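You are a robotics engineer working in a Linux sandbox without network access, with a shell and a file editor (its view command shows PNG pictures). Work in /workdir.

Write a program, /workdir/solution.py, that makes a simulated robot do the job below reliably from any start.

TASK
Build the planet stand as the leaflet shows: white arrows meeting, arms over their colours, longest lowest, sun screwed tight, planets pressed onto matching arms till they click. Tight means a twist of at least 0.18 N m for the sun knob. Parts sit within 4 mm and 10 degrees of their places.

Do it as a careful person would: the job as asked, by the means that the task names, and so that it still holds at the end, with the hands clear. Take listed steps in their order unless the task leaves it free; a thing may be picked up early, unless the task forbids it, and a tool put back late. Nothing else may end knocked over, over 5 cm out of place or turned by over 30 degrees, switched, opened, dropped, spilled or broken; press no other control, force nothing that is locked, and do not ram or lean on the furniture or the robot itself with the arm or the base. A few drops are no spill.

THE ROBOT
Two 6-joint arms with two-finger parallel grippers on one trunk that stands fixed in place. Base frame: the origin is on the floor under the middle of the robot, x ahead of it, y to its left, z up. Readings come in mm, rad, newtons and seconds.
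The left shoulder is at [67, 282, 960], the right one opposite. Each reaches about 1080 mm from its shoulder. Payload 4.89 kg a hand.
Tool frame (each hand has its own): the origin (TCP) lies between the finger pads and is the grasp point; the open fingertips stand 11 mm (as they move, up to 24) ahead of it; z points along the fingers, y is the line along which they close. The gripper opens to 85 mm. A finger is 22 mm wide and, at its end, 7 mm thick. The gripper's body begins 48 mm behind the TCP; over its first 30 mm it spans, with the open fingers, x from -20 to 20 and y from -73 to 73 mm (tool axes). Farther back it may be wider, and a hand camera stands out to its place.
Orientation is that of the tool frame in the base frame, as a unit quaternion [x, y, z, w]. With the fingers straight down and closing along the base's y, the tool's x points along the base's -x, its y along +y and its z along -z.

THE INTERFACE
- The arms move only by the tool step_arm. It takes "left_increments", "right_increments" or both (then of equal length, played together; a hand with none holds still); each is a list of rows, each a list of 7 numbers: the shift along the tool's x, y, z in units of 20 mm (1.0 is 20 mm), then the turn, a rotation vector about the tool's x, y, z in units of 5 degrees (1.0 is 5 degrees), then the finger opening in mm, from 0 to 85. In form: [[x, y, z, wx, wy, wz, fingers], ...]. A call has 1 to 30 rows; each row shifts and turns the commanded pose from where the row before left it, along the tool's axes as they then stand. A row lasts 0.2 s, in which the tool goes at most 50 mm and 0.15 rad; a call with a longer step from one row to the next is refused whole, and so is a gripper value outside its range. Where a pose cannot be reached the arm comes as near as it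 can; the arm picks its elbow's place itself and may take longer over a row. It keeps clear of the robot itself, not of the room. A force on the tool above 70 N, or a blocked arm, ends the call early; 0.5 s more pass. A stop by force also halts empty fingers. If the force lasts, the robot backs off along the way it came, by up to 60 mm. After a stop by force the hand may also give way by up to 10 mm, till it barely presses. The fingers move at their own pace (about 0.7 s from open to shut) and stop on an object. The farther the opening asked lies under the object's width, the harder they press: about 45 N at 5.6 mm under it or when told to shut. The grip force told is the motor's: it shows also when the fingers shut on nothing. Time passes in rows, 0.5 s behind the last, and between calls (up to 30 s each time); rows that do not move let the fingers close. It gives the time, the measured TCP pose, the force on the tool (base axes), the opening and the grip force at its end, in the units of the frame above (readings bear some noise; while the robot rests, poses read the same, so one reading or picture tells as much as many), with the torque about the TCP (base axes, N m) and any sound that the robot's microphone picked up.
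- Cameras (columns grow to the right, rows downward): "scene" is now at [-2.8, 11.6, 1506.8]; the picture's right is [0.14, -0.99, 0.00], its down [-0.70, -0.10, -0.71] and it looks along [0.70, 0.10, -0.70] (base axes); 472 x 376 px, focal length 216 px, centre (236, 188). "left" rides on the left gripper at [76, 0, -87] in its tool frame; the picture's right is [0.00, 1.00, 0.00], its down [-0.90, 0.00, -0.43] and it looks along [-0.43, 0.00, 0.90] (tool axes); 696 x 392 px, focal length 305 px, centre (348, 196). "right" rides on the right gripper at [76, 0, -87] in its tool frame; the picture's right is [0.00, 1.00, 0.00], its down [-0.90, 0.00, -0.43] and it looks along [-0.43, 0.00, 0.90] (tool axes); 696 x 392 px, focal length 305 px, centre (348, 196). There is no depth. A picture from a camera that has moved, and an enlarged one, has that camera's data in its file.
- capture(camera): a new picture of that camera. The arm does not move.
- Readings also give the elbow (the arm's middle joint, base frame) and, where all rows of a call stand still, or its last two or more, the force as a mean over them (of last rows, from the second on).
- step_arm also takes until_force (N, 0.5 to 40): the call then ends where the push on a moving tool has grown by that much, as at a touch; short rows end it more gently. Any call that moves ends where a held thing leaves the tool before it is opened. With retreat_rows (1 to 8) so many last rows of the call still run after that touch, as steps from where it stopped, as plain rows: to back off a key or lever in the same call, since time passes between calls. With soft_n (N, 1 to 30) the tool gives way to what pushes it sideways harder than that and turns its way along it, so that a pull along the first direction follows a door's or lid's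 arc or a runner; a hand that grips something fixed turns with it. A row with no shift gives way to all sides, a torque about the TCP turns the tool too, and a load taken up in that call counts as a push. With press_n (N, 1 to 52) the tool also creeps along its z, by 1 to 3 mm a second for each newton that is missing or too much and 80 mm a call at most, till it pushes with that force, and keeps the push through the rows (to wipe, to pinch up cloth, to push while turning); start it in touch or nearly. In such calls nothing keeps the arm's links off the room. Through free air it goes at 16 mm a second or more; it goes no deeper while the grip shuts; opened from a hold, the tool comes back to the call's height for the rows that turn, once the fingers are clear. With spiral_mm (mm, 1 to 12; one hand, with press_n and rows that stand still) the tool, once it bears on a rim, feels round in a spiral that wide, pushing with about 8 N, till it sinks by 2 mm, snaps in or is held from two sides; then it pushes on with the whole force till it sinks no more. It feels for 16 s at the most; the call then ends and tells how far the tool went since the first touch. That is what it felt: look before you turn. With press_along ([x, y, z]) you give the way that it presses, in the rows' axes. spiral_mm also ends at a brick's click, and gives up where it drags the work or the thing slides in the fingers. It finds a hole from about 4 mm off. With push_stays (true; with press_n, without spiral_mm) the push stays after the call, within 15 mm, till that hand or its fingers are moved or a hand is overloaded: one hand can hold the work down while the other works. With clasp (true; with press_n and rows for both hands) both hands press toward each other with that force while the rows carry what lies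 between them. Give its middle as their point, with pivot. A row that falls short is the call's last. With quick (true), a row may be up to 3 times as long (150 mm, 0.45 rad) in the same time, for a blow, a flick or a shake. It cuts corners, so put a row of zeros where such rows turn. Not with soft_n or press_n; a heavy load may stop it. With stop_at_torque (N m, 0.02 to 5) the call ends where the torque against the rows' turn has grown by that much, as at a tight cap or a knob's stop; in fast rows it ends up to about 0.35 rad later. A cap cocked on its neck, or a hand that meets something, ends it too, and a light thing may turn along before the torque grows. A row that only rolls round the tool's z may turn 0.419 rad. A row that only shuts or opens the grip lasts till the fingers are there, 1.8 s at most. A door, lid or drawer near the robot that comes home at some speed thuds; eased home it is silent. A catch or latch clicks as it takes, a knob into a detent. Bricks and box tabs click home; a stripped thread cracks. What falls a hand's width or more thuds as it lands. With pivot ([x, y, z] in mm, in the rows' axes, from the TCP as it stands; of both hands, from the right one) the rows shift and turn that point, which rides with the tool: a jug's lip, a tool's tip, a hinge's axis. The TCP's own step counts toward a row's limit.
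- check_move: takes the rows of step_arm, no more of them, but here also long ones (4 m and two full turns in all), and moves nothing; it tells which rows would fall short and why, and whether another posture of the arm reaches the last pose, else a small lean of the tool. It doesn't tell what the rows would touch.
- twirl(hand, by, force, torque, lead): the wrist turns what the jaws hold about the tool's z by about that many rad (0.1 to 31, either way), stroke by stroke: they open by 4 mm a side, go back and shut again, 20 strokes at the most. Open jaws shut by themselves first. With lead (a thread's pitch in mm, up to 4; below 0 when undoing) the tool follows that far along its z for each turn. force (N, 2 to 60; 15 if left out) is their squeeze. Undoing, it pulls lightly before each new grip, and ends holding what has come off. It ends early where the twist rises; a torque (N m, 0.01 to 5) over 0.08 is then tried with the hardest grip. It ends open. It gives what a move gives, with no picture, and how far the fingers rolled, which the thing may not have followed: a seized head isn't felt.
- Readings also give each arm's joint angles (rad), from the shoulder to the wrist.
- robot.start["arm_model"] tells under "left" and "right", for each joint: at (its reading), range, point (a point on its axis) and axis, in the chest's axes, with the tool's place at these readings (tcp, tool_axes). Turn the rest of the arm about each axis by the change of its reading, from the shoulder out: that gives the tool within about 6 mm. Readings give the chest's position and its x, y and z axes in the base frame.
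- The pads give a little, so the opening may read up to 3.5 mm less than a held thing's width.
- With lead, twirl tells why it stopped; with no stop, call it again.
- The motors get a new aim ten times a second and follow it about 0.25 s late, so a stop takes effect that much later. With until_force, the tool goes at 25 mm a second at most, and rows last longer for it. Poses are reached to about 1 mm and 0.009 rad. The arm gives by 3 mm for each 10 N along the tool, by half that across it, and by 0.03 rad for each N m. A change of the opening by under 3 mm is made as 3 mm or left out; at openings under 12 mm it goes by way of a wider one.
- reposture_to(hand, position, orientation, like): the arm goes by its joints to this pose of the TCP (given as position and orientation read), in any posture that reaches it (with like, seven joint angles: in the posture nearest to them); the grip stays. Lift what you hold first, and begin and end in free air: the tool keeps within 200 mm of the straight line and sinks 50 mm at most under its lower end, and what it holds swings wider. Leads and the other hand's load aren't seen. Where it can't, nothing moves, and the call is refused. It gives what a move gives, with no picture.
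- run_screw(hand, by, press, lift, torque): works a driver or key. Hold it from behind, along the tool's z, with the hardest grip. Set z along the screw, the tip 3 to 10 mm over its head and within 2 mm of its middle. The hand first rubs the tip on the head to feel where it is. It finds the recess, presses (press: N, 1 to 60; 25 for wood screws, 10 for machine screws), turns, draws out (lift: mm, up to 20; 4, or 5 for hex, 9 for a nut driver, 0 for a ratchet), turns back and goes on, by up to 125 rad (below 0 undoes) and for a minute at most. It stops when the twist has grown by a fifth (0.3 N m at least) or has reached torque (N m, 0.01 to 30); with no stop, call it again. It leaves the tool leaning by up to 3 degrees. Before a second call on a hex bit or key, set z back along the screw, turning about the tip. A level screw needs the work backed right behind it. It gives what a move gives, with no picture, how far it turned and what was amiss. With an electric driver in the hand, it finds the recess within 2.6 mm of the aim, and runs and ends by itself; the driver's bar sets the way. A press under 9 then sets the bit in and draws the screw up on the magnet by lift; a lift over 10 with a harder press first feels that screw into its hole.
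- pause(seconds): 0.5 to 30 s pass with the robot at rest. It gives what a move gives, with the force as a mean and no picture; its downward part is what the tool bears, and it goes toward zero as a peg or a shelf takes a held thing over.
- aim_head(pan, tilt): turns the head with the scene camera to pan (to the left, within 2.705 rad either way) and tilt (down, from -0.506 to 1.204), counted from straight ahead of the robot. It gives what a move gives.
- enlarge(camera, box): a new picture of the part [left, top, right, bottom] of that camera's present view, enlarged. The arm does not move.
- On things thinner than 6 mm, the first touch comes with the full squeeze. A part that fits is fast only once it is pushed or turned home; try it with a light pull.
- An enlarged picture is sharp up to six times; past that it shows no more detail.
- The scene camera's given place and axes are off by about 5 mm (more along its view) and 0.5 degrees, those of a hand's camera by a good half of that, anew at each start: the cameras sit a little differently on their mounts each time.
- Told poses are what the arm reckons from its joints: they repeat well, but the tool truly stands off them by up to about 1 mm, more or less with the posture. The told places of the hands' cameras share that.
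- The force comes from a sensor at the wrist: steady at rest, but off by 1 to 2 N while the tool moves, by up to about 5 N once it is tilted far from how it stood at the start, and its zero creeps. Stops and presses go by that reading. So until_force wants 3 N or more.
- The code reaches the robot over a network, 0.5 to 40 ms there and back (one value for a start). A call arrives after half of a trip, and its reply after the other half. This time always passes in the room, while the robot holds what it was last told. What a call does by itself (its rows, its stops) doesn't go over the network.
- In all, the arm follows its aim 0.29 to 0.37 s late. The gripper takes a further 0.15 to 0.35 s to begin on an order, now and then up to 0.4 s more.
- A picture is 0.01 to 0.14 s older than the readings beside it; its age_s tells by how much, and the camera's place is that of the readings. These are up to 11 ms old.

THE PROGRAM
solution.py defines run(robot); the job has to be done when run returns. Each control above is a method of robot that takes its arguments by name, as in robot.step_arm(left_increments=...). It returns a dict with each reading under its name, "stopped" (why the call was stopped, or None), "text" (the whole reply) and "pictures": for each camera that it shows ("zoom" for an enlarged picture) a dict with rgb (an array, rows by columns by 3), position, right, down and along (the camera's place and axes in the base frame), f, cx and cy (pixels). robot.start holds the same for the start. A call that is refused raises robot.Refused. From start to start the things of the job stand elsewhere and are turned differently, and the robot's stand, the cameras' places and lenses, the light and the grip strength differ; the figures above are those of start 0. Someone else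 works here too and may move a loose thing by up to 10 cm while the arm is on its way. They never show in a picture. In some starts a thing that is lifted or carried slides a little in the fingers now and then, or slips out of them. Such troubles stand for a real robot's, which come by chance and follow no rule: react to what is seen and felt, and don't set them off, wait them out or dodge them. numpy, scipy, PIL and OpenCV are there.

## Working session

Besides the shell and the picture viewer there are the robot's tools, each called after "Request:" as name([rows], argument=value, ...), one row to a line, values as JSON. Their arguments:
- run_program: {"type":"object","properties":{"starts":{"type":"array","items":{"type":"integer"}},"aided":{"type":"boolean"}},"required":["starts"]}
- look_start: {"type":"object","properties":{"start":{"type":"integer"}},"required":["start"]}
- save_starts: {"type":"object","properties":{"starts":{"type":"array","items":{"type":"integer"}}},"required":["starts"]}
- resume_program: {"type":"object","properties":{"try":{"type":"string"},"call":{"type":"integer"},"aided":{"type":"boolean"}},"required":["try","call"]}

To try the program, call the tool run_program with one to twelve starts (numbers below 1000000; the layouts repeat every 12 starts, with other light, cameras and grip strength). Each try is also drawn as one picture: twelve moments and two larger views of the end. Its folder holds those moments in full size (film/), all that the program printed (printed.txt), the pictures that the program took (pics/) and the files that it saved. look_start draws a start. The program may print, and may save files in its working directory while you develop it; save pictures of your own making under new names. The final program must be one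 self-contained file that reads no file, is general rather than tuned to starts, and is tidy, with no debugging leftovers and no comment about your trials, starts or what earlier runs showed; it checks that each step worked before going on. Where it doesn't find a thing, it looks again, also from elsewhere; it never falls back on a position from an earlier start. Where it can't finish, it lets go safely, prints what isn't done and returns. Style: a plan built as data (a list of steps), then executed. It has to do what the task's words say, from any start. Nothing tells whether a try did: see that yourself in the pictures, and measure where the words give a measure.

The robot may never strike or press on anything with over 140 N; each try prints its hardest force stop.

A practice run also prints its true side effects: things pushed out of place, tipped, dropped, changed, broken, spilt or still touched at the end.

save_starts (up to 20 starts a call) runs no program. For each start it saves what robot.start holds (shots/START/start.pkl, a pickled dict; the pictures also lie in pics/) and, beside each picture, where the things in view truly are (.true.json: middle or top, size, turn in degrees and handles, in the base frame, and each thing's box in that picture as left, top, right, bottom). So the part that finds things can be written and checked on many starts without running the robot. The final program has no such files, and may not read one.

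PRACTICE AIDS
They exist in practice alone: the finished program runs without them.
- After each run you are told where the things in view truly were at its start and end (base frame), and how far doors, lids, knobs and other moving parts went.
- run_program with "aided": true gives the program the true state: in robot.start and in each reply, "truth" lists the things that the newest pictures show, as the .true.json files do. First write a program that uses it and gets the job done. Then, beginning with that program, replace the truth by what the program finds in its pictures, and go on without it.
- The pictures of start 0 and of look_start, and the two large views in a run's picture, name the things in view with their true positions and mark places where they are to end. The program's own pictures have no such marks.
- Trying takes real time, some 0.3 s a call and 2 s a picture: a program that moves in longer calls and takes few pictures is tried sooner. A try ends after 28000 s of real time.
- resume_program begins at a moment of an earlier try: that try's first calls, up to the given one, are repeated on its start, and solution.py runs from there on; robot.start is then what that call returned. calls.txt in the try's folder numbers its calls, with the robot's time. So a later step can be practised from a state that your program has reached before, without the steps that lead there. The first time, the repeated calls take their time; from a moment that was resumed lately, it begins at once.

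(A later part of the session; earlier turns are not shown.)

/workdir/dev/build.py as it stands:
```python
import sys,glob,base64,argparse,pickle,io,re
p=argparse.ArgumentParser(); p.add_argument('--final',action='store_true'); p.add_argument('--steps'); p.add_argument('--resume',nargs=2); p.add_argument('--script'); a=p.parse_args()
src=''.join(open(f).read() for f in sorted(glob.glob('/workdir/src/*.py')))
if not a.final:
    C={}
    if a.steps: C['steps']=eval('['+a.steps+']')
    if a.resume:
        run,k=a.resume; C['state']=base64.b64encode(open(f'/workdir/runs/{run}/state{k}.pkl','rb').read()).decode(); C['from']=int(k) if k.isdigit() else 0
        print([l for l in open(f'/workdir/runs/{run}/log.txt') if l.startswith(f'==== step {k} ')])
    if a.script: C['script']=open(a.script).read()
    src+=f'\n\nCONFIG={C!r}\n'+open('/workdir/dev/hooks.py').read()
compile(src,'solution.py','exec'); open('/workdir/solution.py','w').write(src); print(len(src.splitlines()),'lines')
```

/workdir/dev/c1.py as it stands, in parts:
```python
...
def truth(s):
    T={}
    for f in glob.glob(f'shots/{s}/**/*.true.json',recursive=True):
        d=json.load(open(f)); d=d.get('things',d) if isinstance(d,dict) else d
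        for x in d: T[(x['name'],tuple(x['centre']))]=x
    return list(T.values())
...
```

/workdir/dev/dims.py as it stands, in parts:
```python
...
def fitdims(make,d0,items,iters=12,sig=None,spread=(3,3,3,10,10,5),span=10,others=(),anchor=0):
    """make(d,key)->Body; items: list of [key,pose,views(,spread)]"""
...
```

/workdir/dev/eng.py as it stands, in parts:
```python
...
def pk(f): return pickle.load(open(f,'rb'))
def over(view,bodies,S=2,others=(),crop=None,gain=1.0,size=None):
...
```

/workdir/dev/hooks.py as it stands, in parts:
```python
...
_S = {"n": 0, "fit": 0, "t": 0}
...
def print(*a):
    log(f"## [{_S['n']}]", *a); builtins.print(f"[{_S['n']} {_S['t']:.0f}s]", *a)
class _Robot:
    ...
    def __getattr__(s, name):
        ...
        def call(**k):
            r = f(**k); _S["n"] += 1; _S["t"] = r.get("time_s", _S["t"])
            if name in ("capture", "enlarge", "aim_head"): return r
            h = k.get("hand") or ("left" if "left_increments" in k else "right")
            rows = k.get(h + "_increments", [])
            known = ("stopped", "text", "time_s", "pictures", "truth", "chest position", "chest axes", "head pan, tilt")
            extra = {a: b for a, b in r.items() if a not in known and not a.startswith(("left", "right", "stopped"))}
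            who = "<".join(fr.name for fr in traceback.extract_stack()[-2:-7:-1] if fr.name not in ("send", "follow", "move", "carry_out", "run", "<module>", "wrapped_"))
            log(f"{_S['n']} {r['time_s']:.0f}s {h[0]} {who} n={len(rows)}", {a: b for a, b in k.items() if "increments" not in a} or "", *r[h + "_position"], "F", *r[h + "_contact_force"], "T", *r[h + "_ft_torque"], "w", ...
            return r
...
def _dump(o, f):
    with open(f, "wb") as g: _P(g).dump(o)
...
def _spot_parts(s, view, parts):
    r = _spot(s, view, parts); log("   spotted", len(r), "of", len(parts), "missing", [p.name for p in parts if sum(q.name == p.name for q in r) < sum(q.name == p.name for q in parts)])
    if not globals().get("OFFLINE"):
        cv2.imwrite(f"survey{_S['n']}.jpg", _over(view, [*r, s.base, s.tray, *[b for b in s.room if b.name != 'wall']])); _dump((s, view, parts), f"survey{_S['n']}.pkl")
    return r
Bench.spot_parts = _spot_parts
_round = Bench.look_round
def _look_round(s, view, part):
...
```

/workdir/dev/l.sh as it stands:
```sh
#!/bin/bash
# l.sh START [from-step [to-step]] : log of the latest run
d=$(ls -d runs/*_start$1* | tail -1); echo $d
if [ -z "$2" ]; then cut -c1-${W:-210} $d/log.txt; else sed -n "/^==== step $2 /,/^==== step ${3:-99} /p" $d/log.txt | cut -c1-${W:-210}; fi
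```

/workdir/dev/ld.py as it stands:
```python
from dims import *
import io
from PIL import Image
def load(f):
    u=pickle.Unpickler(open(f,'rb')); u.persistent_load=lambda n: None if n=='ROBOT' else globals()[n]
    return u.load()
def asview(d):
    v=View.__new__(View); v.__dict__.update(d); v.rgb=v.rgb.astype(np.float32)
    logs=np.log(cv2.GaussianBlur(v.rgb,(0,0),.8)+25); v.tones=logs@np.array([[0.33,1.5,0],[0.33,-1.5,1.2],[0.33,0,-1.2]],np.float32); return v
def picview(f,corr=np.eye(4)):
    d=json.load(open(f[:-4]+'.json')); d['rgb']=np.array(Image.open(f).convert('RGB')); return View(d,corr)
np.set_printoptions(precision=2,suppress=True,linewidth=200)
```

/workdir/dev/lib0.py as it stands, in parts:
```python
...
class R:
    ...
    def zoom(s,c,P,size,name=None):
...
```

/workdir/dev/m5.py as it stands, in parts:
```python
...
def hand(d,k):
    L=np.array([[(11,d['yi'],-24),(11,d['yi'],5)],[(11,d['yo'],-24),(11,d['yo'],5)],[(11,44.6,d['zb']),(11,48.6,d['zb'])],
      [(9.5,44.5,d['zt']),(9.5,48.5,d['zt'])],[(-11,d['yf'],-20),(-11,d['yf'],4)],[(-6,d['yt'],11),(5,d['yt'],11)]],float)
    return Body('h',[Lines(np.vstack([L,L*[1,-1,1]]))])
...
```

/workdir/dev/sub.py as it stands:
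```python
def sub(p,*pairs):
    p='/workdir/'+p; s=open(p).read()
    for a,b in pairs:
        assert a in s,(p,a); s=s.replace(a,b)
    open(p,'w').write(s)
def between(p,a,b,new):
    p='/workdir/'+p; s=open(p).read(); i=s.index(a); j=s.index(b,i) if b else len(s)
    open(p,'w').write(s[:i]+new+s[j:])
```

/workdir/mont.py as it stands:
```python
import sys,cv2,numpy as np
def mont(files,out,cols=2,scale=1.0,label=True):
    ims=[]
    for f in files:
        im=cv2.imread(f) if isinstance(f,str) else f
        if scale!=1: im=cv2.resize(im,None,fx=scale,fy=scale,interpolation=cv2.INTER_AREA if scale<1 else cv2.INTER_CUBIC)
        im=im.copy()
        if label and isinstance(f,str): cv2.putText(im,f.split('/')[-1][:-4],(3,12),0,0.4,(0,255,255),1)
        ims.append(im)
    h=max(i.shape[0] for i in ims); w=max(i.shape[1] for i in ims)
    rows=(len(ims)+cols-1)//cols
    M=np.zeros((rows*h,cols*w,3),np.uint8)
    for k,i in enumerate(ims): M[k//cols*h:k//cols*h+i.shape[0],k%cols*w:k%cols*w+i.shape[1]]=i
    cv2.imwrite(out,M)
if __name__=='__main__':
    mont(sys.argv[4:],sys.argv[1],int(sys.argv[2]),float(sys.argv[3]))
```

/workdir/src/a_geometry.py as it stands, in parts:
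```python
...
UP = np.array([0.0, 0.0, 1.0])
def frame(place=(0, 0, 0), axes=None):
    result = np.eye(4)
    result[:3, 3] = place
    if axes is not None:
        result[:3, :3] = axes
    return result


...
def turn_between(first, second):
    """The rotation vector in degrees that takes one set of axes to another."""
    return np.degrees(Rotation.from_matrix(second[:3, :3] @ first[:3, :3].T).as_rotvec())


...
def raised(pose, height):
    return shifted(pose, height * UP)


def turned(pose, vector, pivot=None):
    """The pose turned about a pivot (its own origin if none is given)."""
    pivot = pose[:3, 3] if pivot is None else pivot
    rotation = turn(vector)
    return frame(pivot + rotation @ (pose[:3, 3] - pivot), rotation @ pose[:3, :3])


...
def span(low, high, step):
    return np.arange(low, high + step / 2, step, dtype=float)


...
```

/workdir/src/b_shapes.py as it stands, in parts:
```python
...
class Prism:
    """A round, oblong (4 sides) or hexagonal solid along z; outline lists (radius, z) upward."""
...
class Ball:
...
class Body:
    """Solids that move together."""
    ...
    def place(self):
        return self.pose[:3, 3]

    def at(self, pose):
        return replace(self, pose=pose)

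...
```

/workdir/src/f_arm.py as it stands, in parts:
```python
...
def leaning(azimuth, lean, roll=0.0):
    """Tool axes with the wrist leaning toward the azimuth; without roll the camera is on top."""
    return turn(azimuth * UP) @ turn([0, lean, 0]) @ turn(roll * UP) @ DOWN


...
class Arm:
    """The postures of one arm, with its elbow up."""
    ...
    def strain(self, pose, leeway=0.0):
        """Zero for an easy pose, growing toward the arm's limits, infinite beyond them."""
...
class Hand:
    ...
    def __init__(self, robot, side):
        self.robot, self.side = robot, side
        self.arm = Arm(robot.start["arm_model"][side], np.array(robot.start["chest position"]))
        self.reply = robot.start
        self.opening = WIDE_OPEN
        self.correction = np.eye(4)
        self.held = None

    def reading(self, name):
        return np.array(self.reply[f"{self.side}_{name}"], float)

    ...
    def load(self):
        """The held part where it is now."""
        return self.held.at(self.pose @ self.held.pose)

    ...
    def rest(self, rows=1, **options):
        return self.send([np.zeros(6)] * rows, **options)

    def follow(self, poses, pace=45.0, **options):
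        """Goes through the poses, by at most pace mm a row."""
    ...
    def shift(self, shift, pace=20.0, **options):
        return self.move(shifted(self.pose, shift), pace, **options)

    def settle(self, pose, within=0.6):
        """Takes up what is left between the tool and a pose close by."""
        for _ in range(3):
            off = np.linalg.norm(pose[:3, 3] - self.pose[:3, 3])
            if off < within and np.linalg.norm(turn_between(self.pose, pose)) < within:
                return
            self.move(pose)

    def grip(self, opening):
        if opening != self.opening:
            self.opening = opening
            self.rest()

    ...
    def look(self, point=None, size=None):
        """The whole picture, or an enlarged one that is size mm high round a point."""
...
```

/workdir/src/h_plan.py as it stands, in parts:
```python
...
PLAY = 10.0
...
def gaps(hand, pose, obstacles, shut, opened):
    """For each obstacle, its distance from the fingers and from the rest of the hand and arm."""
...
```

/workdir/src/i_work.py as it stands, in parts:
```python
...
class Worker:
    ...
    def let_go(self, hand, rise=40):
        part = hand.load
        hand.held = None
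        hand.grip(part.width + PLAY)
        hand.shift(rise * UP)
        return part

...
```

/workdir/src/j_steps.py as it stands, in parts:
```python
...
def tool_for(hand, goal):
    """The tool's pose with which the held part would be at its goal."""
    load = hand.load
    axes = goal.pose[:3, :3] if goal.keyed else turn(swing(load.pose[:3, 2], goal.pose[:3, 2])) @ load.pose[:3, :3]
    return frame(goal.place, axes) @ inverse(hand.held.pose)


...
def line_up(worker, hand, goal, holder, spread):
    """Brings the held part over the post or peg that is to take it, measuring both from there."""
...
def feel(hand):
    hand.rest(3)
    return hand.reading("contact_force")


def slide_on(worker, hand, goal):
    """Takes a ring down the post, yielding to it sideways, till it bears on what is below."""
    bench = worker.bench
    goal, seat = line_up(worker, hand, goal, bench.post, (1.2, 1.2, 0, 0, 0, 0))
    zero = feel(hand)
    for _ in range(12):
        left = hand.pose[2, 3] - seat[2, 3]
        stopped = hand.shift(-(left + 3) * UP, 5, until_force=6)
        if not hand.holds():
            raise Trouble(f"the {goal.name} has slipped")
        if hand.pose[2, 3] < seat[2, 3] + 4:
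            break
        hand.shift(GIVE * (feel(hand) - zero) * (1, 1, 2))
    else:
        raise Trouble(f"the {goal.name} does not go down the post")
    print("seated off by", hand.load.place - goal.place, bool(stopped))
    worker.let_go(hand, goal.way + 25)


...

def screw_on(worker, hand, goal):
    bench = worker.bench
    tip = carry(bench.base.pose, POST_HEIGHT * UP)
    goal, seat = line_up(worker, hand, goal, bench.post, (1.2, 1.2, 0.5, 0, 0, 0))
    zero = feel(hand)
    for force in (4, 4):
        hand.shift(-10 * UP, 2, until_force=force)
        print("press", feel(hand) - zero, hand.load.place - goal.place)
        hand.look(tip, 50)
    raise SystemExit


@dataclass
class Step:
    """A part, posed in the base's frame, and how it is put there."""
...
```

```bash
cd /workdir; W=150 dev/l.sh 8 | grep "line_up\b.*q=\|seated\|grasp \|check_hold"; python3 - <<'E'
import sys,glob; sys.path.insert(0,'.')
from mont import mont
import cv2
f=sorted(glob.glob(f'runs/016_start8/fits/04[78]*.jpg'))+sorted(glob.glob(f'runs/016_start2/fits/00[356]*.jpg'))+sorted(glob.glob(f'runs/016_start0/fits/*line_up*.jpg'))[-1:]
ims=[cv2.resize(cv2.imread(x),(432,243),interpolation=cv2.INTER_AREA) for x in f]
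mont(ims,'v/a.png',3)
E
```

```text
   grasp dial 6.25 left (36, 0) 0.1s
   fit11 check_hold dial q=0.75 at [958.57 360.8  796.77] d [-0.44 -0.31  0.35] rot [ 0.19 -0.22  0.29] tilt 0.3 yaw -99.2
   fit12 line_up post q=0.89 at [910.07 133.05 772.56] d [ 0.43 -0.39  0.  ] rot [0. 0. 0.] tilt 0.0 yaw 89.8
   fit13 check_hold dial q=0.74 at [908.96 132.88 921.75] d [-0.19 -0.15 -0.18] rot [ 0.19 -0.11 -0.24] tilt 0.4 yaw 89.6
## [44] seated off by [0.   0.18 3.42] True
   grasp blue arm inf None None 0.1s
   grasp blue arm 1.68 right (26, 180) 0.3s
   fit17 check_hold blue arm q=0.50 at [ 967.75 -260.85  793.83] d [1.06 0.73 0.22] rot [ 0.11 -0.12 -1.34] tilt 0.3 yaw -114.9
   grasp blue arm 5.41 left (36, 0) 0.3s
   fit21 check_hold blue arm q=0.73 at [842.75 -47.52 793.7 ] d [-0.33  0.07  0.44] rot [ 0.04 -0.01 -0.18] tilt 0.2 yaw -155.3
   fit22 line_up post q=0.92 at [910.03 132.97 772.56] d [ 0.39 -0.47  0.  ] rot [0. 0. 0.] tilt 0.0 yaw 89.8
   fit23 check_hold blue arm q=0.85 at [908.69 132.27 919.51] d [-0.43 -0.23  0.56] rot [-0.01  0.02  0.15] tilt 0.2 yaw 89.9
## [86] seated off by [0.38 0.81 0.82] True
   grasp spacer 5.13 right (42, 180) 0.6s
   fit27 check_hold spacer q=0.90 at [ 802.47 -298.64  783.91] d [ 0.47  0.95 -0.7 ] rot [-0.09 -0.1   0.  ] tilt 0.2 yaw 0.0
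   fit28 line_up post q=0.72 at [910.16 133.89 772.56] d [ 0.52  0.45 -0.  ] rot [-0.  0.  0.] tilt 0.0 yaw 89.8
   fit29 check_hold spacer q=0.87 at [911.2  132.81 917.59] d [ 0.57 -0.43 -1.17] rot [-0.05  0.13  0.  ] tilt 0.3 yaw -45.2
## [110] seated off by [-0.08  0.98  0.46] True
   grasp orange arm 6.85 left (42, 0) 0.3s
   fit34 check_hold orange arm q=0.77 at [933.54 -65.06 793.56] d [ 0.31 -0.53  0.39] rot [-0.22 -0.31 -0.09] tilt 0.4 yaw -94.1
   fit35 line_up post q=0.80 at [910.46 133.86 772.56] d [ 0.82  0.42 -0.  ] rot [-0.  0.  0.] tilt 0.0 yaw 89.8
   fit36 check_hold orange arm q=0.86 at [909.19 133.88 918.75] d [-0.08  0.36  0.64] rot [ 0.05  0.01 -0.01] tilt 0.2 yaw -30.1
## [137] seated off by [-0.74 -0.09  1.57] True
   grasp spacer 4.81 right (42, 180) 0.5s
   fit40 check_hold spacer q=0.83 at [ 989.1  -101.1   792.69] d [ 0.55 -0.79 -0.12] rot [-0.52  0.17  0.  ] tilt 0.5 yaw -0.1
   fit41 line_up post q=0.73 at [909.67 133.19 772.56] d [ 0.03 -0.25 -0.  ] rot [ 0. -0. -0.] tilt 0.0 yaw 89.8
   fit42 check_hold spacer q=0.87 at [910.33 133.76 916.58] d [-0.11 -0.74 -1.48] rot [-0.17 -0.    0.  ] tilt 0.5 yaw 59.6
## [163] seated off by [-0.45  1.09  0.62] True
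   grasp red arm 4.87 right (36, 180) 0.8s
   fit46 check_hold red arm q=0.86 at [ 814.69 -121.62  792.77] d [ 0.84  1.58 -0.97] rot [-0.12  0.04 -0.82] tilt 0.1 yaw -100.4
   fit47 line_up post q=0.43 at [907.92 132.32 772.56] d [-1.72 -1.12 -0.  ] rot [ 0. -0. -0.] tilt 0.0 yaw 89.8
   fit48 check_hold red arm q=0.86 at [908.22 131.15 917.37] d [ 0.59 -0.42 -1.39] rot [ 0.07 -0.07 -0.15] tilt 0.2 yaw -150.5
```

View /workdir/v/a.png

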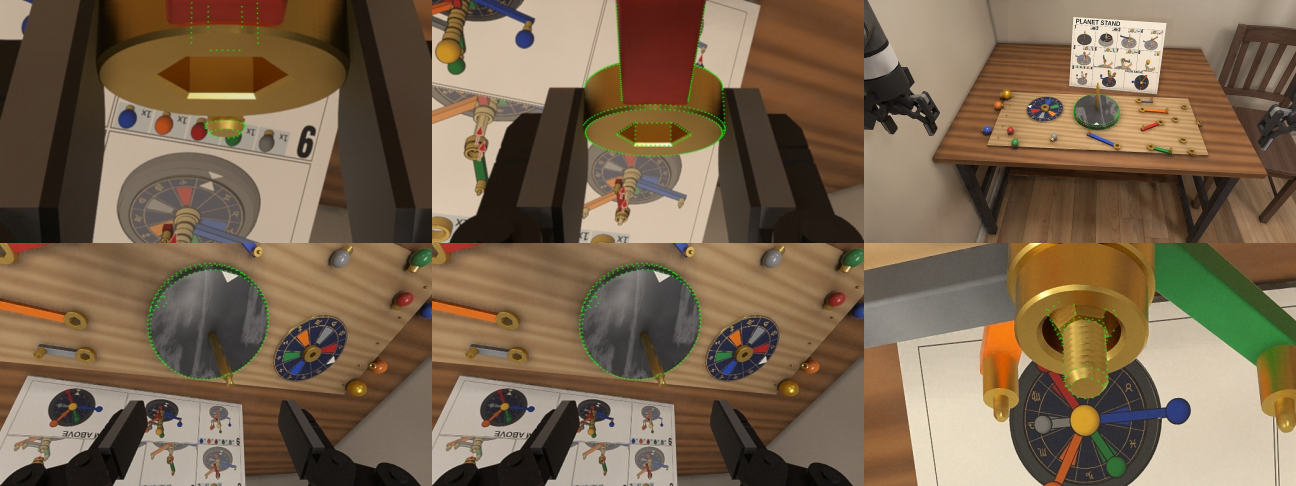

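```bash
cd /workdir; cat > /tmp/e.py <<'E'
import sys; sys.path.insert(0,'/workdir/dev')
from sub import *
between('src/j_steps.py','def screw_on','@dataclass\nclass Step','''def free_turn(hand, sun, way, obstacles):
    """By how many degrees the hand can go round the post this way (1 is counter-clockwise)."""
    def free(angle):
        pose = turned(hand.pose, way * angle * UP, sun.place)
        return hand.arm.strain(pose) < 0.8 and gaps(hand, pose, obstacles, sun.width, sun.width + PLAY).min() > 5
    return next((angle - 10 for angle in span(10, 180, 10) if not free(angle)), 180.0)


def go_round(hand, centre, angle, step, **options):
    count = int(np.ceil(abs(angle) / step))
    return hand.follow([turned(hand.pose, done * UP, centre) for done in np.linspace(0, angle, count + 1)[1:]], **options)


def pressing(hand, force):
    return {"press_n": force, "press_along": [float(share) for share in -hand.pose[2, :3]]}


def screw_on(worker, hand, goal):
    bench = worker.bench
    goal, seat = line_up(worker, hand, goal, bench.post, (1.2, 1.2, 0.5, 0, 0, 0))
    obstacles = bench.obstacles()
    go_round(hand, goal.place, free_turn(hand, goal, 1, obstacles), 8)
    hand.settle(raised(tool_for(hand, goal), goal.way + 3), 0.4)
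    zero = feel(hand), hand.reading("ft_torque")
    hand.shift(-10 * UP, 2, until_force=4)
    for stroke in range(25):
        angle = free_turn(hand, goal, -1, obstacles)
        left = hand.load.place[2] - goal.place[2]
        start = hand.pose
        stopped = go_round(hand, goal.place, -angle, 6 if left > 2 else 2, stop_at_torque=0.2, **pressing(hand, 4))
        print("stroke", angle, round(turn_between(start, hand.pose)[2]), hand.load.place - goal.place, (hand.reading("ft_torque") - zero[1])[2].round(2), bool(stopped))
        if stopped:
            break
        if stroke % 4 == 0:
            hand.look(goal.place - 25 * UP, 50)
        height = hand.load.place[2]
        hand.grip(goal.width + PLAY)
        go_round(hand, goal.place, angle, 8)
        hand.settle(raised(tool_for(hand, goal), height - goal.place[2]), 0.5)
        hand.grip(goal.width - 8)
    for _ in range(8):
        go_round(hand, goal.place, -2, 1)
        hand.rest(3)
        print("more", round(turn_between(start, hand.pose)[2], 1), (hand.reading("ft_torque") - zero[1])[2].round(2))
        if (hand.reading("ft_torque") - zero[1])[2] > 0.5:
            break
    worker.let_go(hand)


''')
between('src/j_steps.py','    zero = feel(hand)\n    for force in (4, 4, 5','def free_turn','''    zero = feel(hand)
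    hand.shift(-16 * UP, 2, until_force=4)
    print("touch", feel(hand) - zero, hand.load.place - goal.place)
    for force in (6, 10, 14, 18, 24):
        hand.rest(5, **pressing(hand, force))
        print("press", force, hand.reading("contact_force") - zero, hand.load.place - goal.place, hand.reply.get("sound"))
    hand.shift(-0.2 * (zero - feel(hand))[2] * UP)
    hand.shift(1.5 * UP)
    print("pull", feel(hand) - zero, hand.load.place - goal.place)
    worker.let_go(hand, 40)
    hand.look(tip, 60)


''')
E
python3 /tmp/e.py; python3 dev/build.py --resume 016_start0 11 --steps 11,12,16
```

```text
['==== step 11 sun call 314 time 458.5\n']
1638 lines
```

Request:
resume_program(try="016_start0", call=314)

```text
start 0: the program ran to its end; ended at 546 s after 69 calls; force stops 0; side effects: planet sun on the floor; picture: runs/017_start0/film.png
truly, at the start (base frame, mm): zodiac dial middle [861.0, 295.0, 755.0], turned -8.0 degrees; blue planet arm middle [768.0, -117.0, 764.0], turned 91.0 degrees; brass spacer middle [699.0, -225.0, 754.0], turned 130.0 degrees; orange planet arm middle [882.0, -161.0, 764.0], turned -94.0 degrees; brass spacer middle [993.0, -338.0, 745.0], turned 138.0 degrees; red planet arm middle [661.0, 45.0, 764.0], turned 169.0 degrees; brass spacer middle [926.0, -294.0, 754.0], turned 18.0 degrees; green planet arm middle [690.0, 205.0, 764.0], turned 96.0 degrees; brass spacer middle [698.0, -90.0, 754.0], turned 161.0 degrees; grey planet arm middle [938.0, -114.0, 764.0], turned -75.0 degrees; brass spacer middle [773.0, -249.0, 754.0], turned 114.0 degrees; blue planet middle [681.0, 424.0, 765.0], turned -90.0 degrees; orange planet middle [893.0, 531.0, 757.0], turned 67.0 degrees; green planet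 middle [862.0, 493.0, 762.0], turned 3.0 degrees; grey planet middle [893.0, 423.0, 760.0], turned -149.0 degrees; sun knob middle [686.0, 335.0, 768.0], turned 95.0 degrees
truly, at the end (base frame, mm): zodiac dial middle [860.0, 85.0, 779.0], turned -90.0 degrees; blue planet arm middle [860.0, 142.0, 801.0], turned 90.0 degrees; red planet arm middle [825.0, 65.0, 841.0], turned -150.0 degrees; green planet arm middle [888.0, 101.0, 861.0], turned 30.0 degrees; grey planet arm middle [860.0, 60.0, 880.0], turned -90.0 degrees; blue planet middle [680.0, 424.0, 765.0], turned -90.0 degrees; orange planet middle [893.0, 531.0, 757.0], turned 67.0 degrees; red planet middle [789.0, 491.0, 761.0], turned -77.0 degrees; green planet middle [862.0, 493.0, 762.0], turned 3.0 degrees; grey planet middle [893.0, 423.0, 760.0], turned -149.0 degrees; sun knob middle [518.0, 539.0, 19.0], turned 24.0 degrees
[341 498s] stroke 170.0 -38 [-0.29 -0.31 13.04] 0.22 True
[343 501s] more -40.5 0.21
[345 503s] more -42.6 0.21
[347 505s] more -44.6 0.28
[349 508s] more -46.6 0.27
[351 510s] more -48.3 0.23
[353 512s] more -50.4 0.26
[355 514s] more -52.3 0.24
[357 517s] more -54.3 0.29
[364 529s] grey planet: the grey planet is not where it was seen
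[373 536s] grey planet: the grey planet is not where it was seen
[382 543s] grey planet: the grey planet is not where it was seen
```

```bash
cd /workdir; W=190 dev/l.sh 0 | grep -v "settle<" | sed -n '9,36p'; ls runs/017_start0 runs/017_start0/film | xargs
```

```text
320 474s l travel<pick_up<fetch n=10  687.6 325.1 818.0 F 0.6 0.3 -1.0 T 0.02 0.08 0.01 w 50.4  
   fit3 pick_up sun q=0.82 at [686.73 329.84 768.47] d [-0.41  0.42  0.78] rot [-1.46  0.45  1.76] tilt 73.8 yaw 2.3
323 477s l pick_up<fetch n=4 {'until_force': 5} 686.5 324.9 777.6 F 0.5 0.3 -0.5 T -0.03 0.06 0.01 w 50.4  
324 479s l rest<grip<pick_up<fetch n=1  686.5 324.9 777.6 F 0.9 0.5 -0.6 T -0.04 0.11 0.03 w 39.1  
325 480s l shift<pick_up n=5  686.3 324.9 817.9 F 0.4 0.0 -2.2 T 0.08 0.04 -0.02 w 39.1  
   fit4 check_hold sun q=0.78 at [686.16 329.97 808.36] d [-0.13  0.13 -0.41] rot [-0.14 -0.12 -0.4 ] tilt 73.7 yaw 1.9
327 484s l travel<line_up<screw_on n=15  853.2 85.7 991.2 F 0.3 -3.7 3.2 T 0.42 0.47 0.46 w 39.1  
329 486s l travel<line_up<screw_on n=2  852.9 85.7 952.0 F 0.7 -3.6 3.9 T 0.46 0.57 0.46 w 39.1  
   fit5 line_up post q=0.67 at [860.24  84.52 773.43] d [0.48 0.51 0.16] rot [-0.  0. -0.] tilt 0.0 yaw 90.0
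   fit6 check_hold sun q=0.80 at [860.6   83.85 944.64] d [ 0.39 -0.26  0.37] rot [-0.71 -5.04 -0.03] tilt 4.9 yaw 75.1
335 491s l go_round<screw_on n=10  855.9 78.3 940.4 F 0.6 -1.8 -1.1 T 0.18 0.04 0.09 w 39.1  
339 495s l rest<feel<screw_on n=3  857.5 78.4 939.3 F 1.1 -1.3 -1.2 T 0.14 0.08 0.14 w 39.1  
340 496s l shift<screw_on n=6 {'until_force': 4} 857.6 78.6 937.4 F 1.0 -0.9 0.3 T 0.14 0.03 0.09 w 39.1 stopped in row 4 (left hand): FORCE 
341 498s l go_round<screw_on n=29 {'stop_at_torque': 0.2, 'press_n': 4, 'press_along': [0.6902703952855285, -0.013936765929413064, 0.7234172709769853]} 853.7 80.9 937.7 F 1.0 -3.6 2.6 T 0.22
## [341] stroke 170.0 -38 [-0.29 -0.31 13.04] 0.22 True
342 500s l go_round<screw_on n=2  853.6 80.9 937.7 F 1.1 -3.2 2.4 T 0.23 0.26 0.34 w 39.1  
343 501s l rest<screw_on n=3  853.6 81.0 937.7 F 0.9 -3.6 2.5 T 0.22 0.28 0.35 w 39.1  
## [343] more -40.5 0.21
344 502s l go_round<screw_on n=2  853.4 81.2 937.7 F 0.7 -3.4 2.5 T 0.21 0.31 0.36 w 39.1  
345 503s l rest<screw_on n=3  853.4 81.2 937.7 F 0.6 -3.1 2.7 T 0.2 0.29 0.35 w 39.1  
## [345] more -42.6 0.21
346 504s l go_round<screw_on n=2  853.4 81.7 937.6 F 1.0 -3.5 2.3 T 0.23 0.35 0.42 w 39.1  
347 505s l rest<screw_on n=3  853.4 81.7 937.6 F 1.1 -3.2 2.8 T 0.24 0.36 0.42 w 39.1  
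## [347] more -44.6 0.28
348 506s l go_round<screw_on n=2  853.4 81.9 937.6 F 0.3 -3.4 2.8 T 0.24 0.32 0.38 w 39.1  
349 508s l rest<screw_on n=3  853.4 81.9 937.5 F 1.1 -3.5 2.9 T 0.25 0.36 0.41 w 39.1  
## [349] more -46.6 0.27
350 509s l go_round<screw_on n=2  853.3 82.1 937.5 F 0.8 -3.3 2.6 T 0.27 0.28 0.39 w 39.1  
runs/017_start0: calls.txt film film.png fits log.txt pics printed.txt round318.pkl round364.pkl round373.pkl round382.pkl solution.py state11.pkl state12.pkl survey371.jpg survey371.pkl survey380.jpg survey380.pkl runs/017_start0/film: 00_0s.png 01_26s.png 02_54s.png 03_89s.png 04_113s.png 05_143s.png 06_186s.png 07_240s.png 08_298s.png 09_369s.png 10_464s.png 11_546s.png
```

```bash
cd /workdir; cat > /tmp/e.py <<'E'
import sys; sys.path.insert(0,'/workdir/dev')
from sub import *
sub('dev/hooks.py',('''            h = k.get("hand")''','''            if not globals().get("OFFLINE"):
                with open("ft.txt", "a") as g:
                    for q in ("left", "right"): g.write(" ".join(map(str, [_S["n"], r["time_s"], int(q == "right"), *r[q + "_position"], *r[q + "_orientation"], *r[q + "_contact_force"], *r[q + "_ft_torque"], r[q + "_width"]])) + "\\n")
            h = k.get("hand")'''),('''if "increments" not in a}''','''if "increments" not in a and a != "press_along"}'''))
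between('src/j_steps.py','    zero = feel(hand), hand.reading("ft_torque")','@dataclass\nclass Step','''    angle = free_turn(hand, goal, -1, obstacles)
    count = int(angle // 10)
    base = []
    for _ in range(count):
        go_round(hand, goal.place, -10, 5)
        base.append((feel(hand), hand.reading("ft_torque")))
    go_round(hand, goal.place, 10 * count, 8)
    hand.settle(raised(tool_for(hand, goal), goal.way + 3), 0.4)
    hand.shift(-10 * UP, 2, until_force=4)
    hand.shift(-1.5 * UP)
    for force, torque in base:
        go_round(hand, goal.place, -10, 5)
        print(hand.load.place - goal.place, feel(hand) - force, (hand.reading("ft_torque") - torque)[2].round(2))
    hand.look(goal.place - 20 * UP, 50)
    for _ in range(4):
        hand.shift(1.0 * UP)
        print("pull", hand.load.place - goal.place, feel(hand) - force)
    hand.look(goal.place - 20 * UP, 50)
    _dump((worker, _S["n"], [s.part for s in _S["plan"]]), "stateA.pkl")
    raise SystemExit


''')
E
python3 /tmp/e.py; python3 dev/build.py --resume 016_start0 11 --steps 11; cat > dev/p2.py <<'E'
from ld import *
st=pk('shots/0/start.pkl')
for h in('left','right'):
  A=Arm(st['arm_model'][h],np.array(st['chest position']))
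  for xy in((860,85),(860,-15),(910,135),(910,35),(910,-15)):
    row=[]
    for lean in(0,5,10,15,20,30):
        ok=[A.strain(frame((*xy,916)-12*leaning(az,lean)[:,2],leaning(az,lean)))<1 for az in span(0,350,10)]
        row.append(sum(ok)*10)
    print(h,xy,row)
E
python3 dev/p2.py; for s in $(seq 0 11); do grep -h -A3 '"planet stand base"' shots/$s/*/*scene.true.json shots/$s/*scene.true.json 2>/dev/null | head -0; done; python3 - <<'E'
import sys; sys.path.insert(0,'dev')
from c1 import truth
print([[ (t['centre'][:2],t.get('turn')) for t in truth(s) if 'base' in t['name']] for s in range(12)])
E
```

```text
['==== step 11 sun call 314 time 458.5\n']
1637 lines
left (860, 85) [np.int64(340), np.int64(230), np.int64(190), np.int64(180), np.int64(170), np.int64(170)]
left (860, -15) [0, 0, np.int64(80), np.int64(100), np.int64(110), np.int64(120)]
left (910, 135) [0, np.int64(70), np.int64(110), np.int64(120), np.int64(130), np.int64(140)]
left (910, 35) [0, 0, 0, np.int64(60), np.int64(100), np.int64(120)]
left (910, -15) [0, 0, 0, 0, np.int64(60), np.int64(90)]
right (860, 85) [0, 0, 0, np.int64(30), np.int64(70), np.int64(100)]
right (860, -15) [0, np.int64(80), np.int64(120), np.int64(140), np.int64(140), np.int64(140)]
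right (910, 135) [0, 0, 0, 0, 0, 0]
right (910, 35) [0, 0, 0, 0, np.int64(20), np.int64(80)]
right (910, -15) [0, 0, 0, np.int64(40), np.int64(80), np.int64(100)]
[[], [], [], [], [], [], [], [], [], [], [], []]
```

Request:
resume_program(try="016_start0", call=314)

```text
start 0: the program ran to its end; ended at 587 s after 107 calls; force stops 0; side effects: planet sun is still touched; picture: runs/018_start0/film.png
truly, at the start (base frame, mm): zodiac dial middle [861.0, 295.0, 755.0], turned -8.0 degrees; blue planet arm middle [768.0, -117.0, 764.0], turned 91.0 degrees; brass spacer middle [699.0, -225.0, 754.0], turned 130.0 degrees; orange planet arm middle [882.0, -161.0, 764.0], turned -94.0 degrees; brass spacer middle [993.0, -338.0, 745.0], turned 138.0 degrees; red planet arm middle [661.0, 45.0, 764.0], turned 169.0 degrees; brass spacer middle [926.0, -294.0, 754.0], turned 18.0 degrees; green planet arm middle [690.0, 205.0, 764.0], turned 96.0 degrees; brass spacer middle [698.0, -90.0, 754.0], turned 161.0 degrees; grey planet arm middle [938.0, -114.0, 764.0], turned -75.0 degrees; brass spacer middle [773.0, -249.0, 754.0], turned 114.0 degrees; blue planet middle [681.0, 424.0, 765.0], turned -90.0 degrees; orange planet middle [893.0, 531.0, 757.0], turned 67.0 degrees; green planet middle [862.0, 493.0, 762.0], turned 3.0 degrees; grey planet middle [893.0, 423.0, 760.0], turned -149.0 degrees; sun knob middle [686.0, 335.0, 768.0], turned 95.0 degrees
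truly, at the end (base frame, mm): zodiac dial middle [860.0, 85.0, 779.0], turned -90.0 degrees; blue planet arm middle [860.0, 142.0, 801.0], turned 90.0 degrees; brass spacer middle [860.0, 85.0, 882.0], turned -65.0 degrees; orange planet arm middle [902.0, 61.0, 821.0], turned -30.0 degrees; brass spacer middle [860.0, 85.0, 821.0], turned 167.0 degrees; red planet arm middle [825.0, 65.0, 841.0], turned -150.0 degrees; brass spacer middle [860.0, 85.0, 841.0], turned 63.0 degrees; green planet arm middle [888.0, 101.0, 861.0], turned 30.0 degrees; brass spacer middle [860.0, 85.0, 801.0], turned 26.0 degrees; grey planet arm middle [860.0, 60.0, 880.0], turned -90.0 degrees; blue planet middle [680.0, 424.0, 765.0], turned -90.0 degrees; orange planet middle [893.0, 531.0, 757.0], turned 67.0 degrees; red planet middle [789.0, 491.0, 761.0], turned -77.0 degrees; green planet middle [862.0, 493.0, 762.0], turned 3.0 degrees; grey planet middle [893.0, 423.0, 760.0], turned -149.0 degrees; sun knob middle [861.0, 86.0, 926.0], turned 77.0 degrees
[379 543s] [ 0.63 -0.4  13.13] [0.4 0.3 4.8] -0.02
[381 545s] [-0.3   0.01 13.08] [ 0.  -0.2  3.9] 0.02
[383 547s] [-0.39 -0.18 13.05] [ 0.7 -1.1  3.7] 0.03
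[385 550s] [-0.79  0.25 13.21] [0.5 0.4 4.2] 0.03
[387 552s] [-0.53  0.09 13.03] [0.4 0.6 3.9] 0.02
[389 554s] [-0.43  0.44 13.19] [0.  0.8 3.2] 0.02
[391 556s] [-0.86  0.22 13.16] [-0.2  0.2  3.4] -0.07
[393 559s] [-0.36  0.72 13.15] [ 0.4 -0.2  3.5] -0.03
[395 561s] [ 0.07  0.48 13.21] [2.1 0.  4.7] 0.03
[397 563s] [-0.05  0.46 13.31] [ 1.3 -1.   4.1] 0.04
[399 566s] [ 0.02  0.64 12.99] [0.9 0.3 4.2] 0.05
[401 568s] [ 0.42  0.27 12.81] [ 0.8 -0.5  4.2] -0.02
[403 570s] [ 0.4   0.66 12.96] [1.  0.1 3.6] 0.0
[405 572s] [ 0.42  0.43 13.01] [ 0.9 -0.7  4.2] 0.0
[407 575s] [ 0.46  0.29 13.18] [0.6 0.9 4.1] 0.02
[409 577s] [ 0.7  -0.18 13.07] [ 1.1 -0.1  3.8] -0.04
[411 579s] [ 0.92  0.11 12.86] [1.  0.3 3.2] -0.01
[414 581s] pull [ 0.81  0.11 12.86] [0.2 0.  0.4]
[416 583s] pull [ 0.73  0.12 13.64] [-0.1  0.3 -0.8]
[418 585s] pull [ 0.63  0.02 14.74] [ 0.   0.3 -0.9]
[420 587s] pull [ 0.62 -0.29 15.35] [ 0.2  0.4 -1. ]
```

```bash
cd /workdir; python3 - <<'E'
import sys,glob; sys.path.insert(0,'.')
from mont import mont
import cv2
f=sorted(glob.glob(f'runs/018_start0/pics/*zoom.png'))[-2:]+sorted(glob.glob(f'runs/018_start0/fits/*check_hold*.jpg'))[-1:]+sorted(glob.glob(f'runs/018_start0/fits/*locate*.jpg'))[-1:]
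mont([cv2.imread(x) for x in f],'v/a.png',2)
import numpy as np
from scipy.spatial.transform import Rotation
np.set_printoptions(precision=2,suppress=True,linewidth=200)
d=np.loadtxt('runs/018_start0/ft.txt'); d=d[d[:,2]==0]; d=d[(d[:,0]<376)]
R=Rotation.from_quat(d[:,6:10]).as_matrix(); Y=d[:,10:16].copy(); Y[:,2]+=1.6*((d[:,16]<40))
for nm,X in(('z',np.c_[R[:,:,2],np.ones(len(R))]),('R',np.c_[R.reshape(-1,9),np.ones(len(R))]),('rv',np.c_[Rotation.from_matrix(R@np.diag([-1.,1,-1])).as_rotvec(),np.ones(len(R))])):
    c=np.linalg.lstsq(X,Y,rcond=None)[0]; print(nm,(Y-X@c).std(0),len(X)); 
    if nm=='z':print(c)
E
```

```text
z [0.22 0.23 0.37 0.07 0.05 0.04] 54
[[ 0.92 -4.13  3.89  0.1   0.79  0.59]
 [ 0.75  0.7  -3.53 -0.4  -0.18 -0.11]
 [-1.05 -3.12  2.75  0.86 -0.57  0.08]
 [-0.75 -2.94  3.69  0.89 -0.47  0.09]]
R [0.21 0.2  0.34 0.06 0.04 0.04] 54
rv [0.27 0.76 0.93 0.09 0.17 0.12] 54
```

View /workdir/v/a.png

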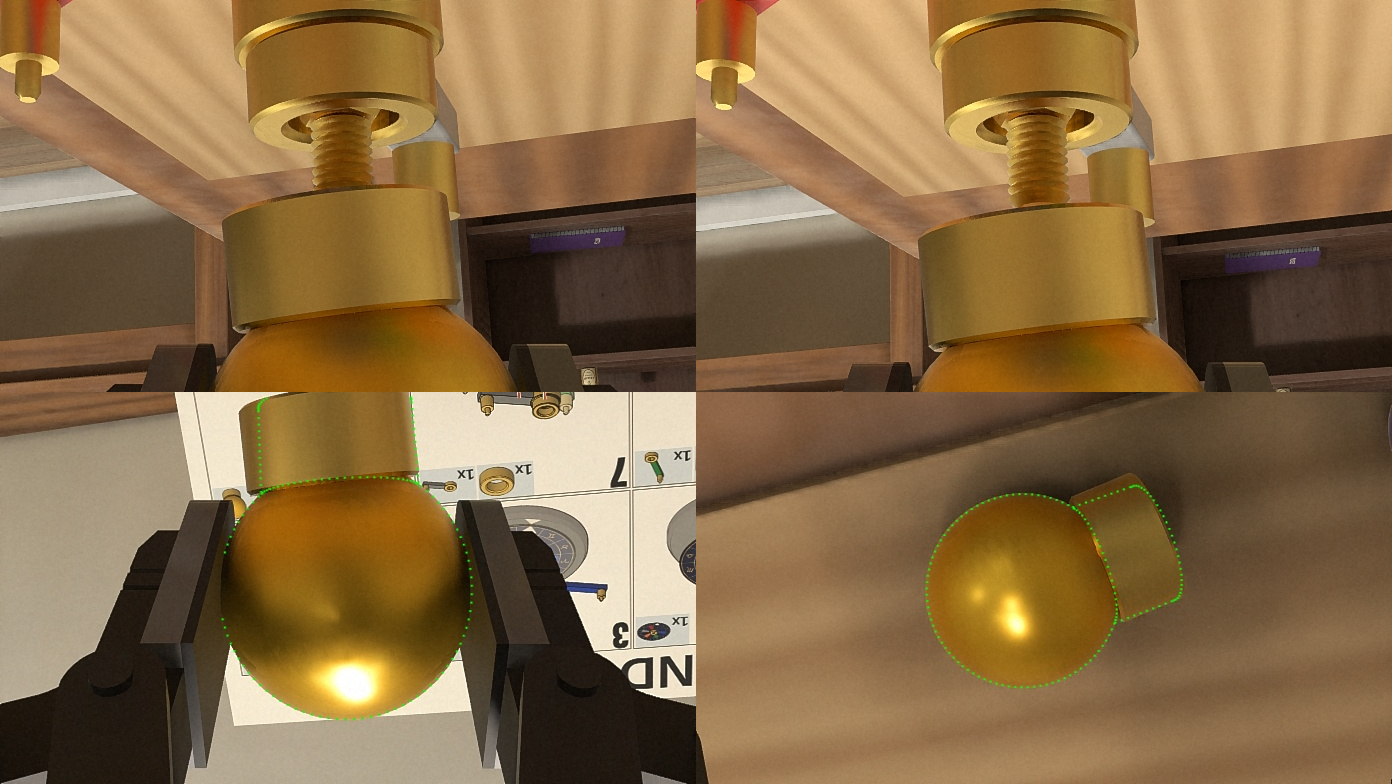

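```bash
cd /workdir; cat > dev/p3.py <<'E'
from ld import *
items=[]
for f in sorted(glob.glob('runs/01[678]_start0/fits/*.pkl')):
    name,body,views,a,res=load(f)
    if body.name=='sun': items.append([0,res[0].pose,[asview(v) for v in views],(2,2,2,8,8,0)])
print(len(items))
def mk(d,k):
    return Body('s',[Ball('brass',20),Prism('brass',[(d['r'],-d['end']),(d['r'],-d['top'])])])
d=fitdims(mk,dict(r=14,end=30,top=17),items,span=24,iters=16,sig=dict(r=1,end=1,top=1))
print(fitdims.tot)
mont([over(it[2][0],[mk(d,0).at(it[1])],.62) for it in items[-6:]],'v/a.png',3)
E
python3 dev/p3.py
```

```text
12
{'r': (14.01, 0.02), 'end': (29.96, 0.06), 'top': (16.56, 0.04)} inl 0.9
[[ 0.03 -0.11 -0.01  5.93  5.82  0.  ]
 [ 0.   -0.09  0.02  5.79  3.01 -0.  ]
 [-0.02 -0.28  0.01  6.85  2.79  0.  ]
 [-0.   -0.12  0.01  7.2   3.11  0.  ]
 [ 0.13 -0.36  0.06  1.83  3.62  0.  ]
 [ 0.01 -0.52  0.05  6.89  2.03 -0.  ]
 [-0.02 -0.49  0.09  3.67  2.54 -0.  ]
 [ 0.01 -0.02 -0.01  8.72  3.31  0.  ]
 [-0.22  0.37 -0.01  6.8   6.48  0.  ]
 [ 0.   -0.01 -0.01  7.62  2.74 -0.  ]
 [ 0.01 -0.07  0.02  6.82  2.81 -0.  ]
 [ 0.01 -0.02 -0.    6.87  3.5   0.  ]]
```

View /workdir/v/a.png

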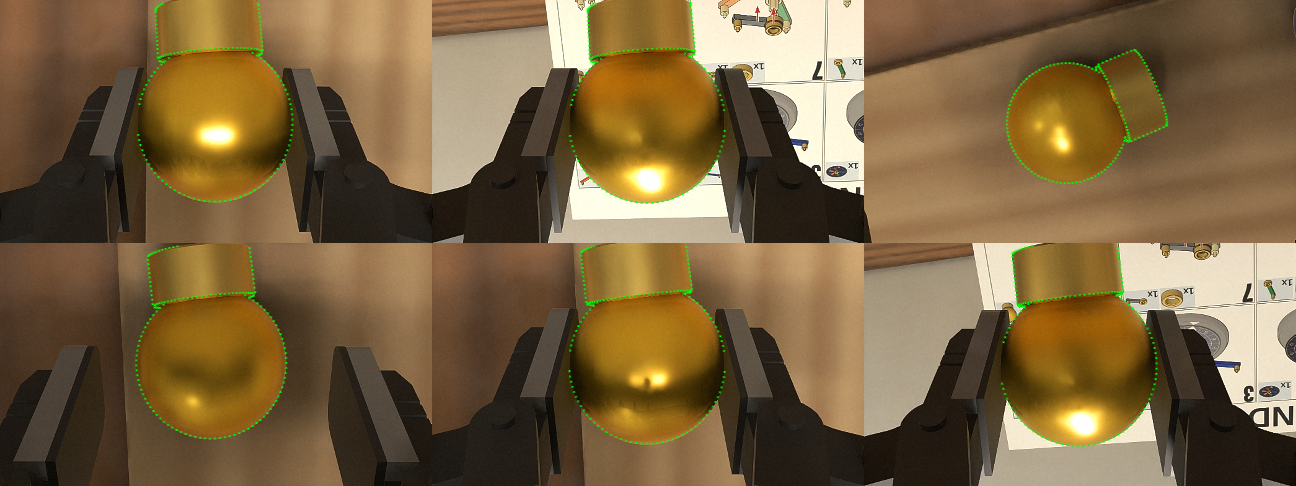

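```bash
cd /workdir; cat > dev/p3.py <<'E'
from ld import *
items=[]
for f in sorted(glob.glob('runs/014_start0/fits/*.pkl')):
    name,body,views,a,res=load(f)
    if body.name=='blue planet':
        vs=[asview(v) for v in views]
        for v in vs: v.blockers=list(a[-1])
        items.append([0,res[0].pose,vs,(2,2,2,8,8,0)])
def mk(d,k):
    return Body('s',[Ball('brass',16),Prism('brass',[(d['r'],-d['end']),(d['r'],-d['top'])])])
d=fitdims(mk,dict(r=7.4,end=23,top=14.5),items,span=14,iters=16,sig=dict(r=1,end=1,top=1))
print(fitdims.tot)
ims=[]
for f in ['runs/014_start0/fits/027_look_round_tray.jpg']+glob.glob('runs/016_start[28]/fits/008*jpg'): ims.append(cv2.imread(f))
ims.append(over(items[2][2][0],[mk(d,0).at(items[2][1])],1))
mont(ims,'v/a.png',2)
E
python3 dev/p3.py
```

```text
{'r': (7.42, 0.04), 'end': (23.44, 0.07), 'top': (15.09, 0.06)} inl 0.86
[[-0.23 -0.05 -0.05 -0.27  2.3   0.  ]
 [-0.41  0.01  0.04  0.11 -3.26 -0.  ]
 [-1.07 -0.15  0.08  0.42 -1.58  0.  ]
 [-1.09  0.02  0.1   0.06 -1.49  0.  ]]
```

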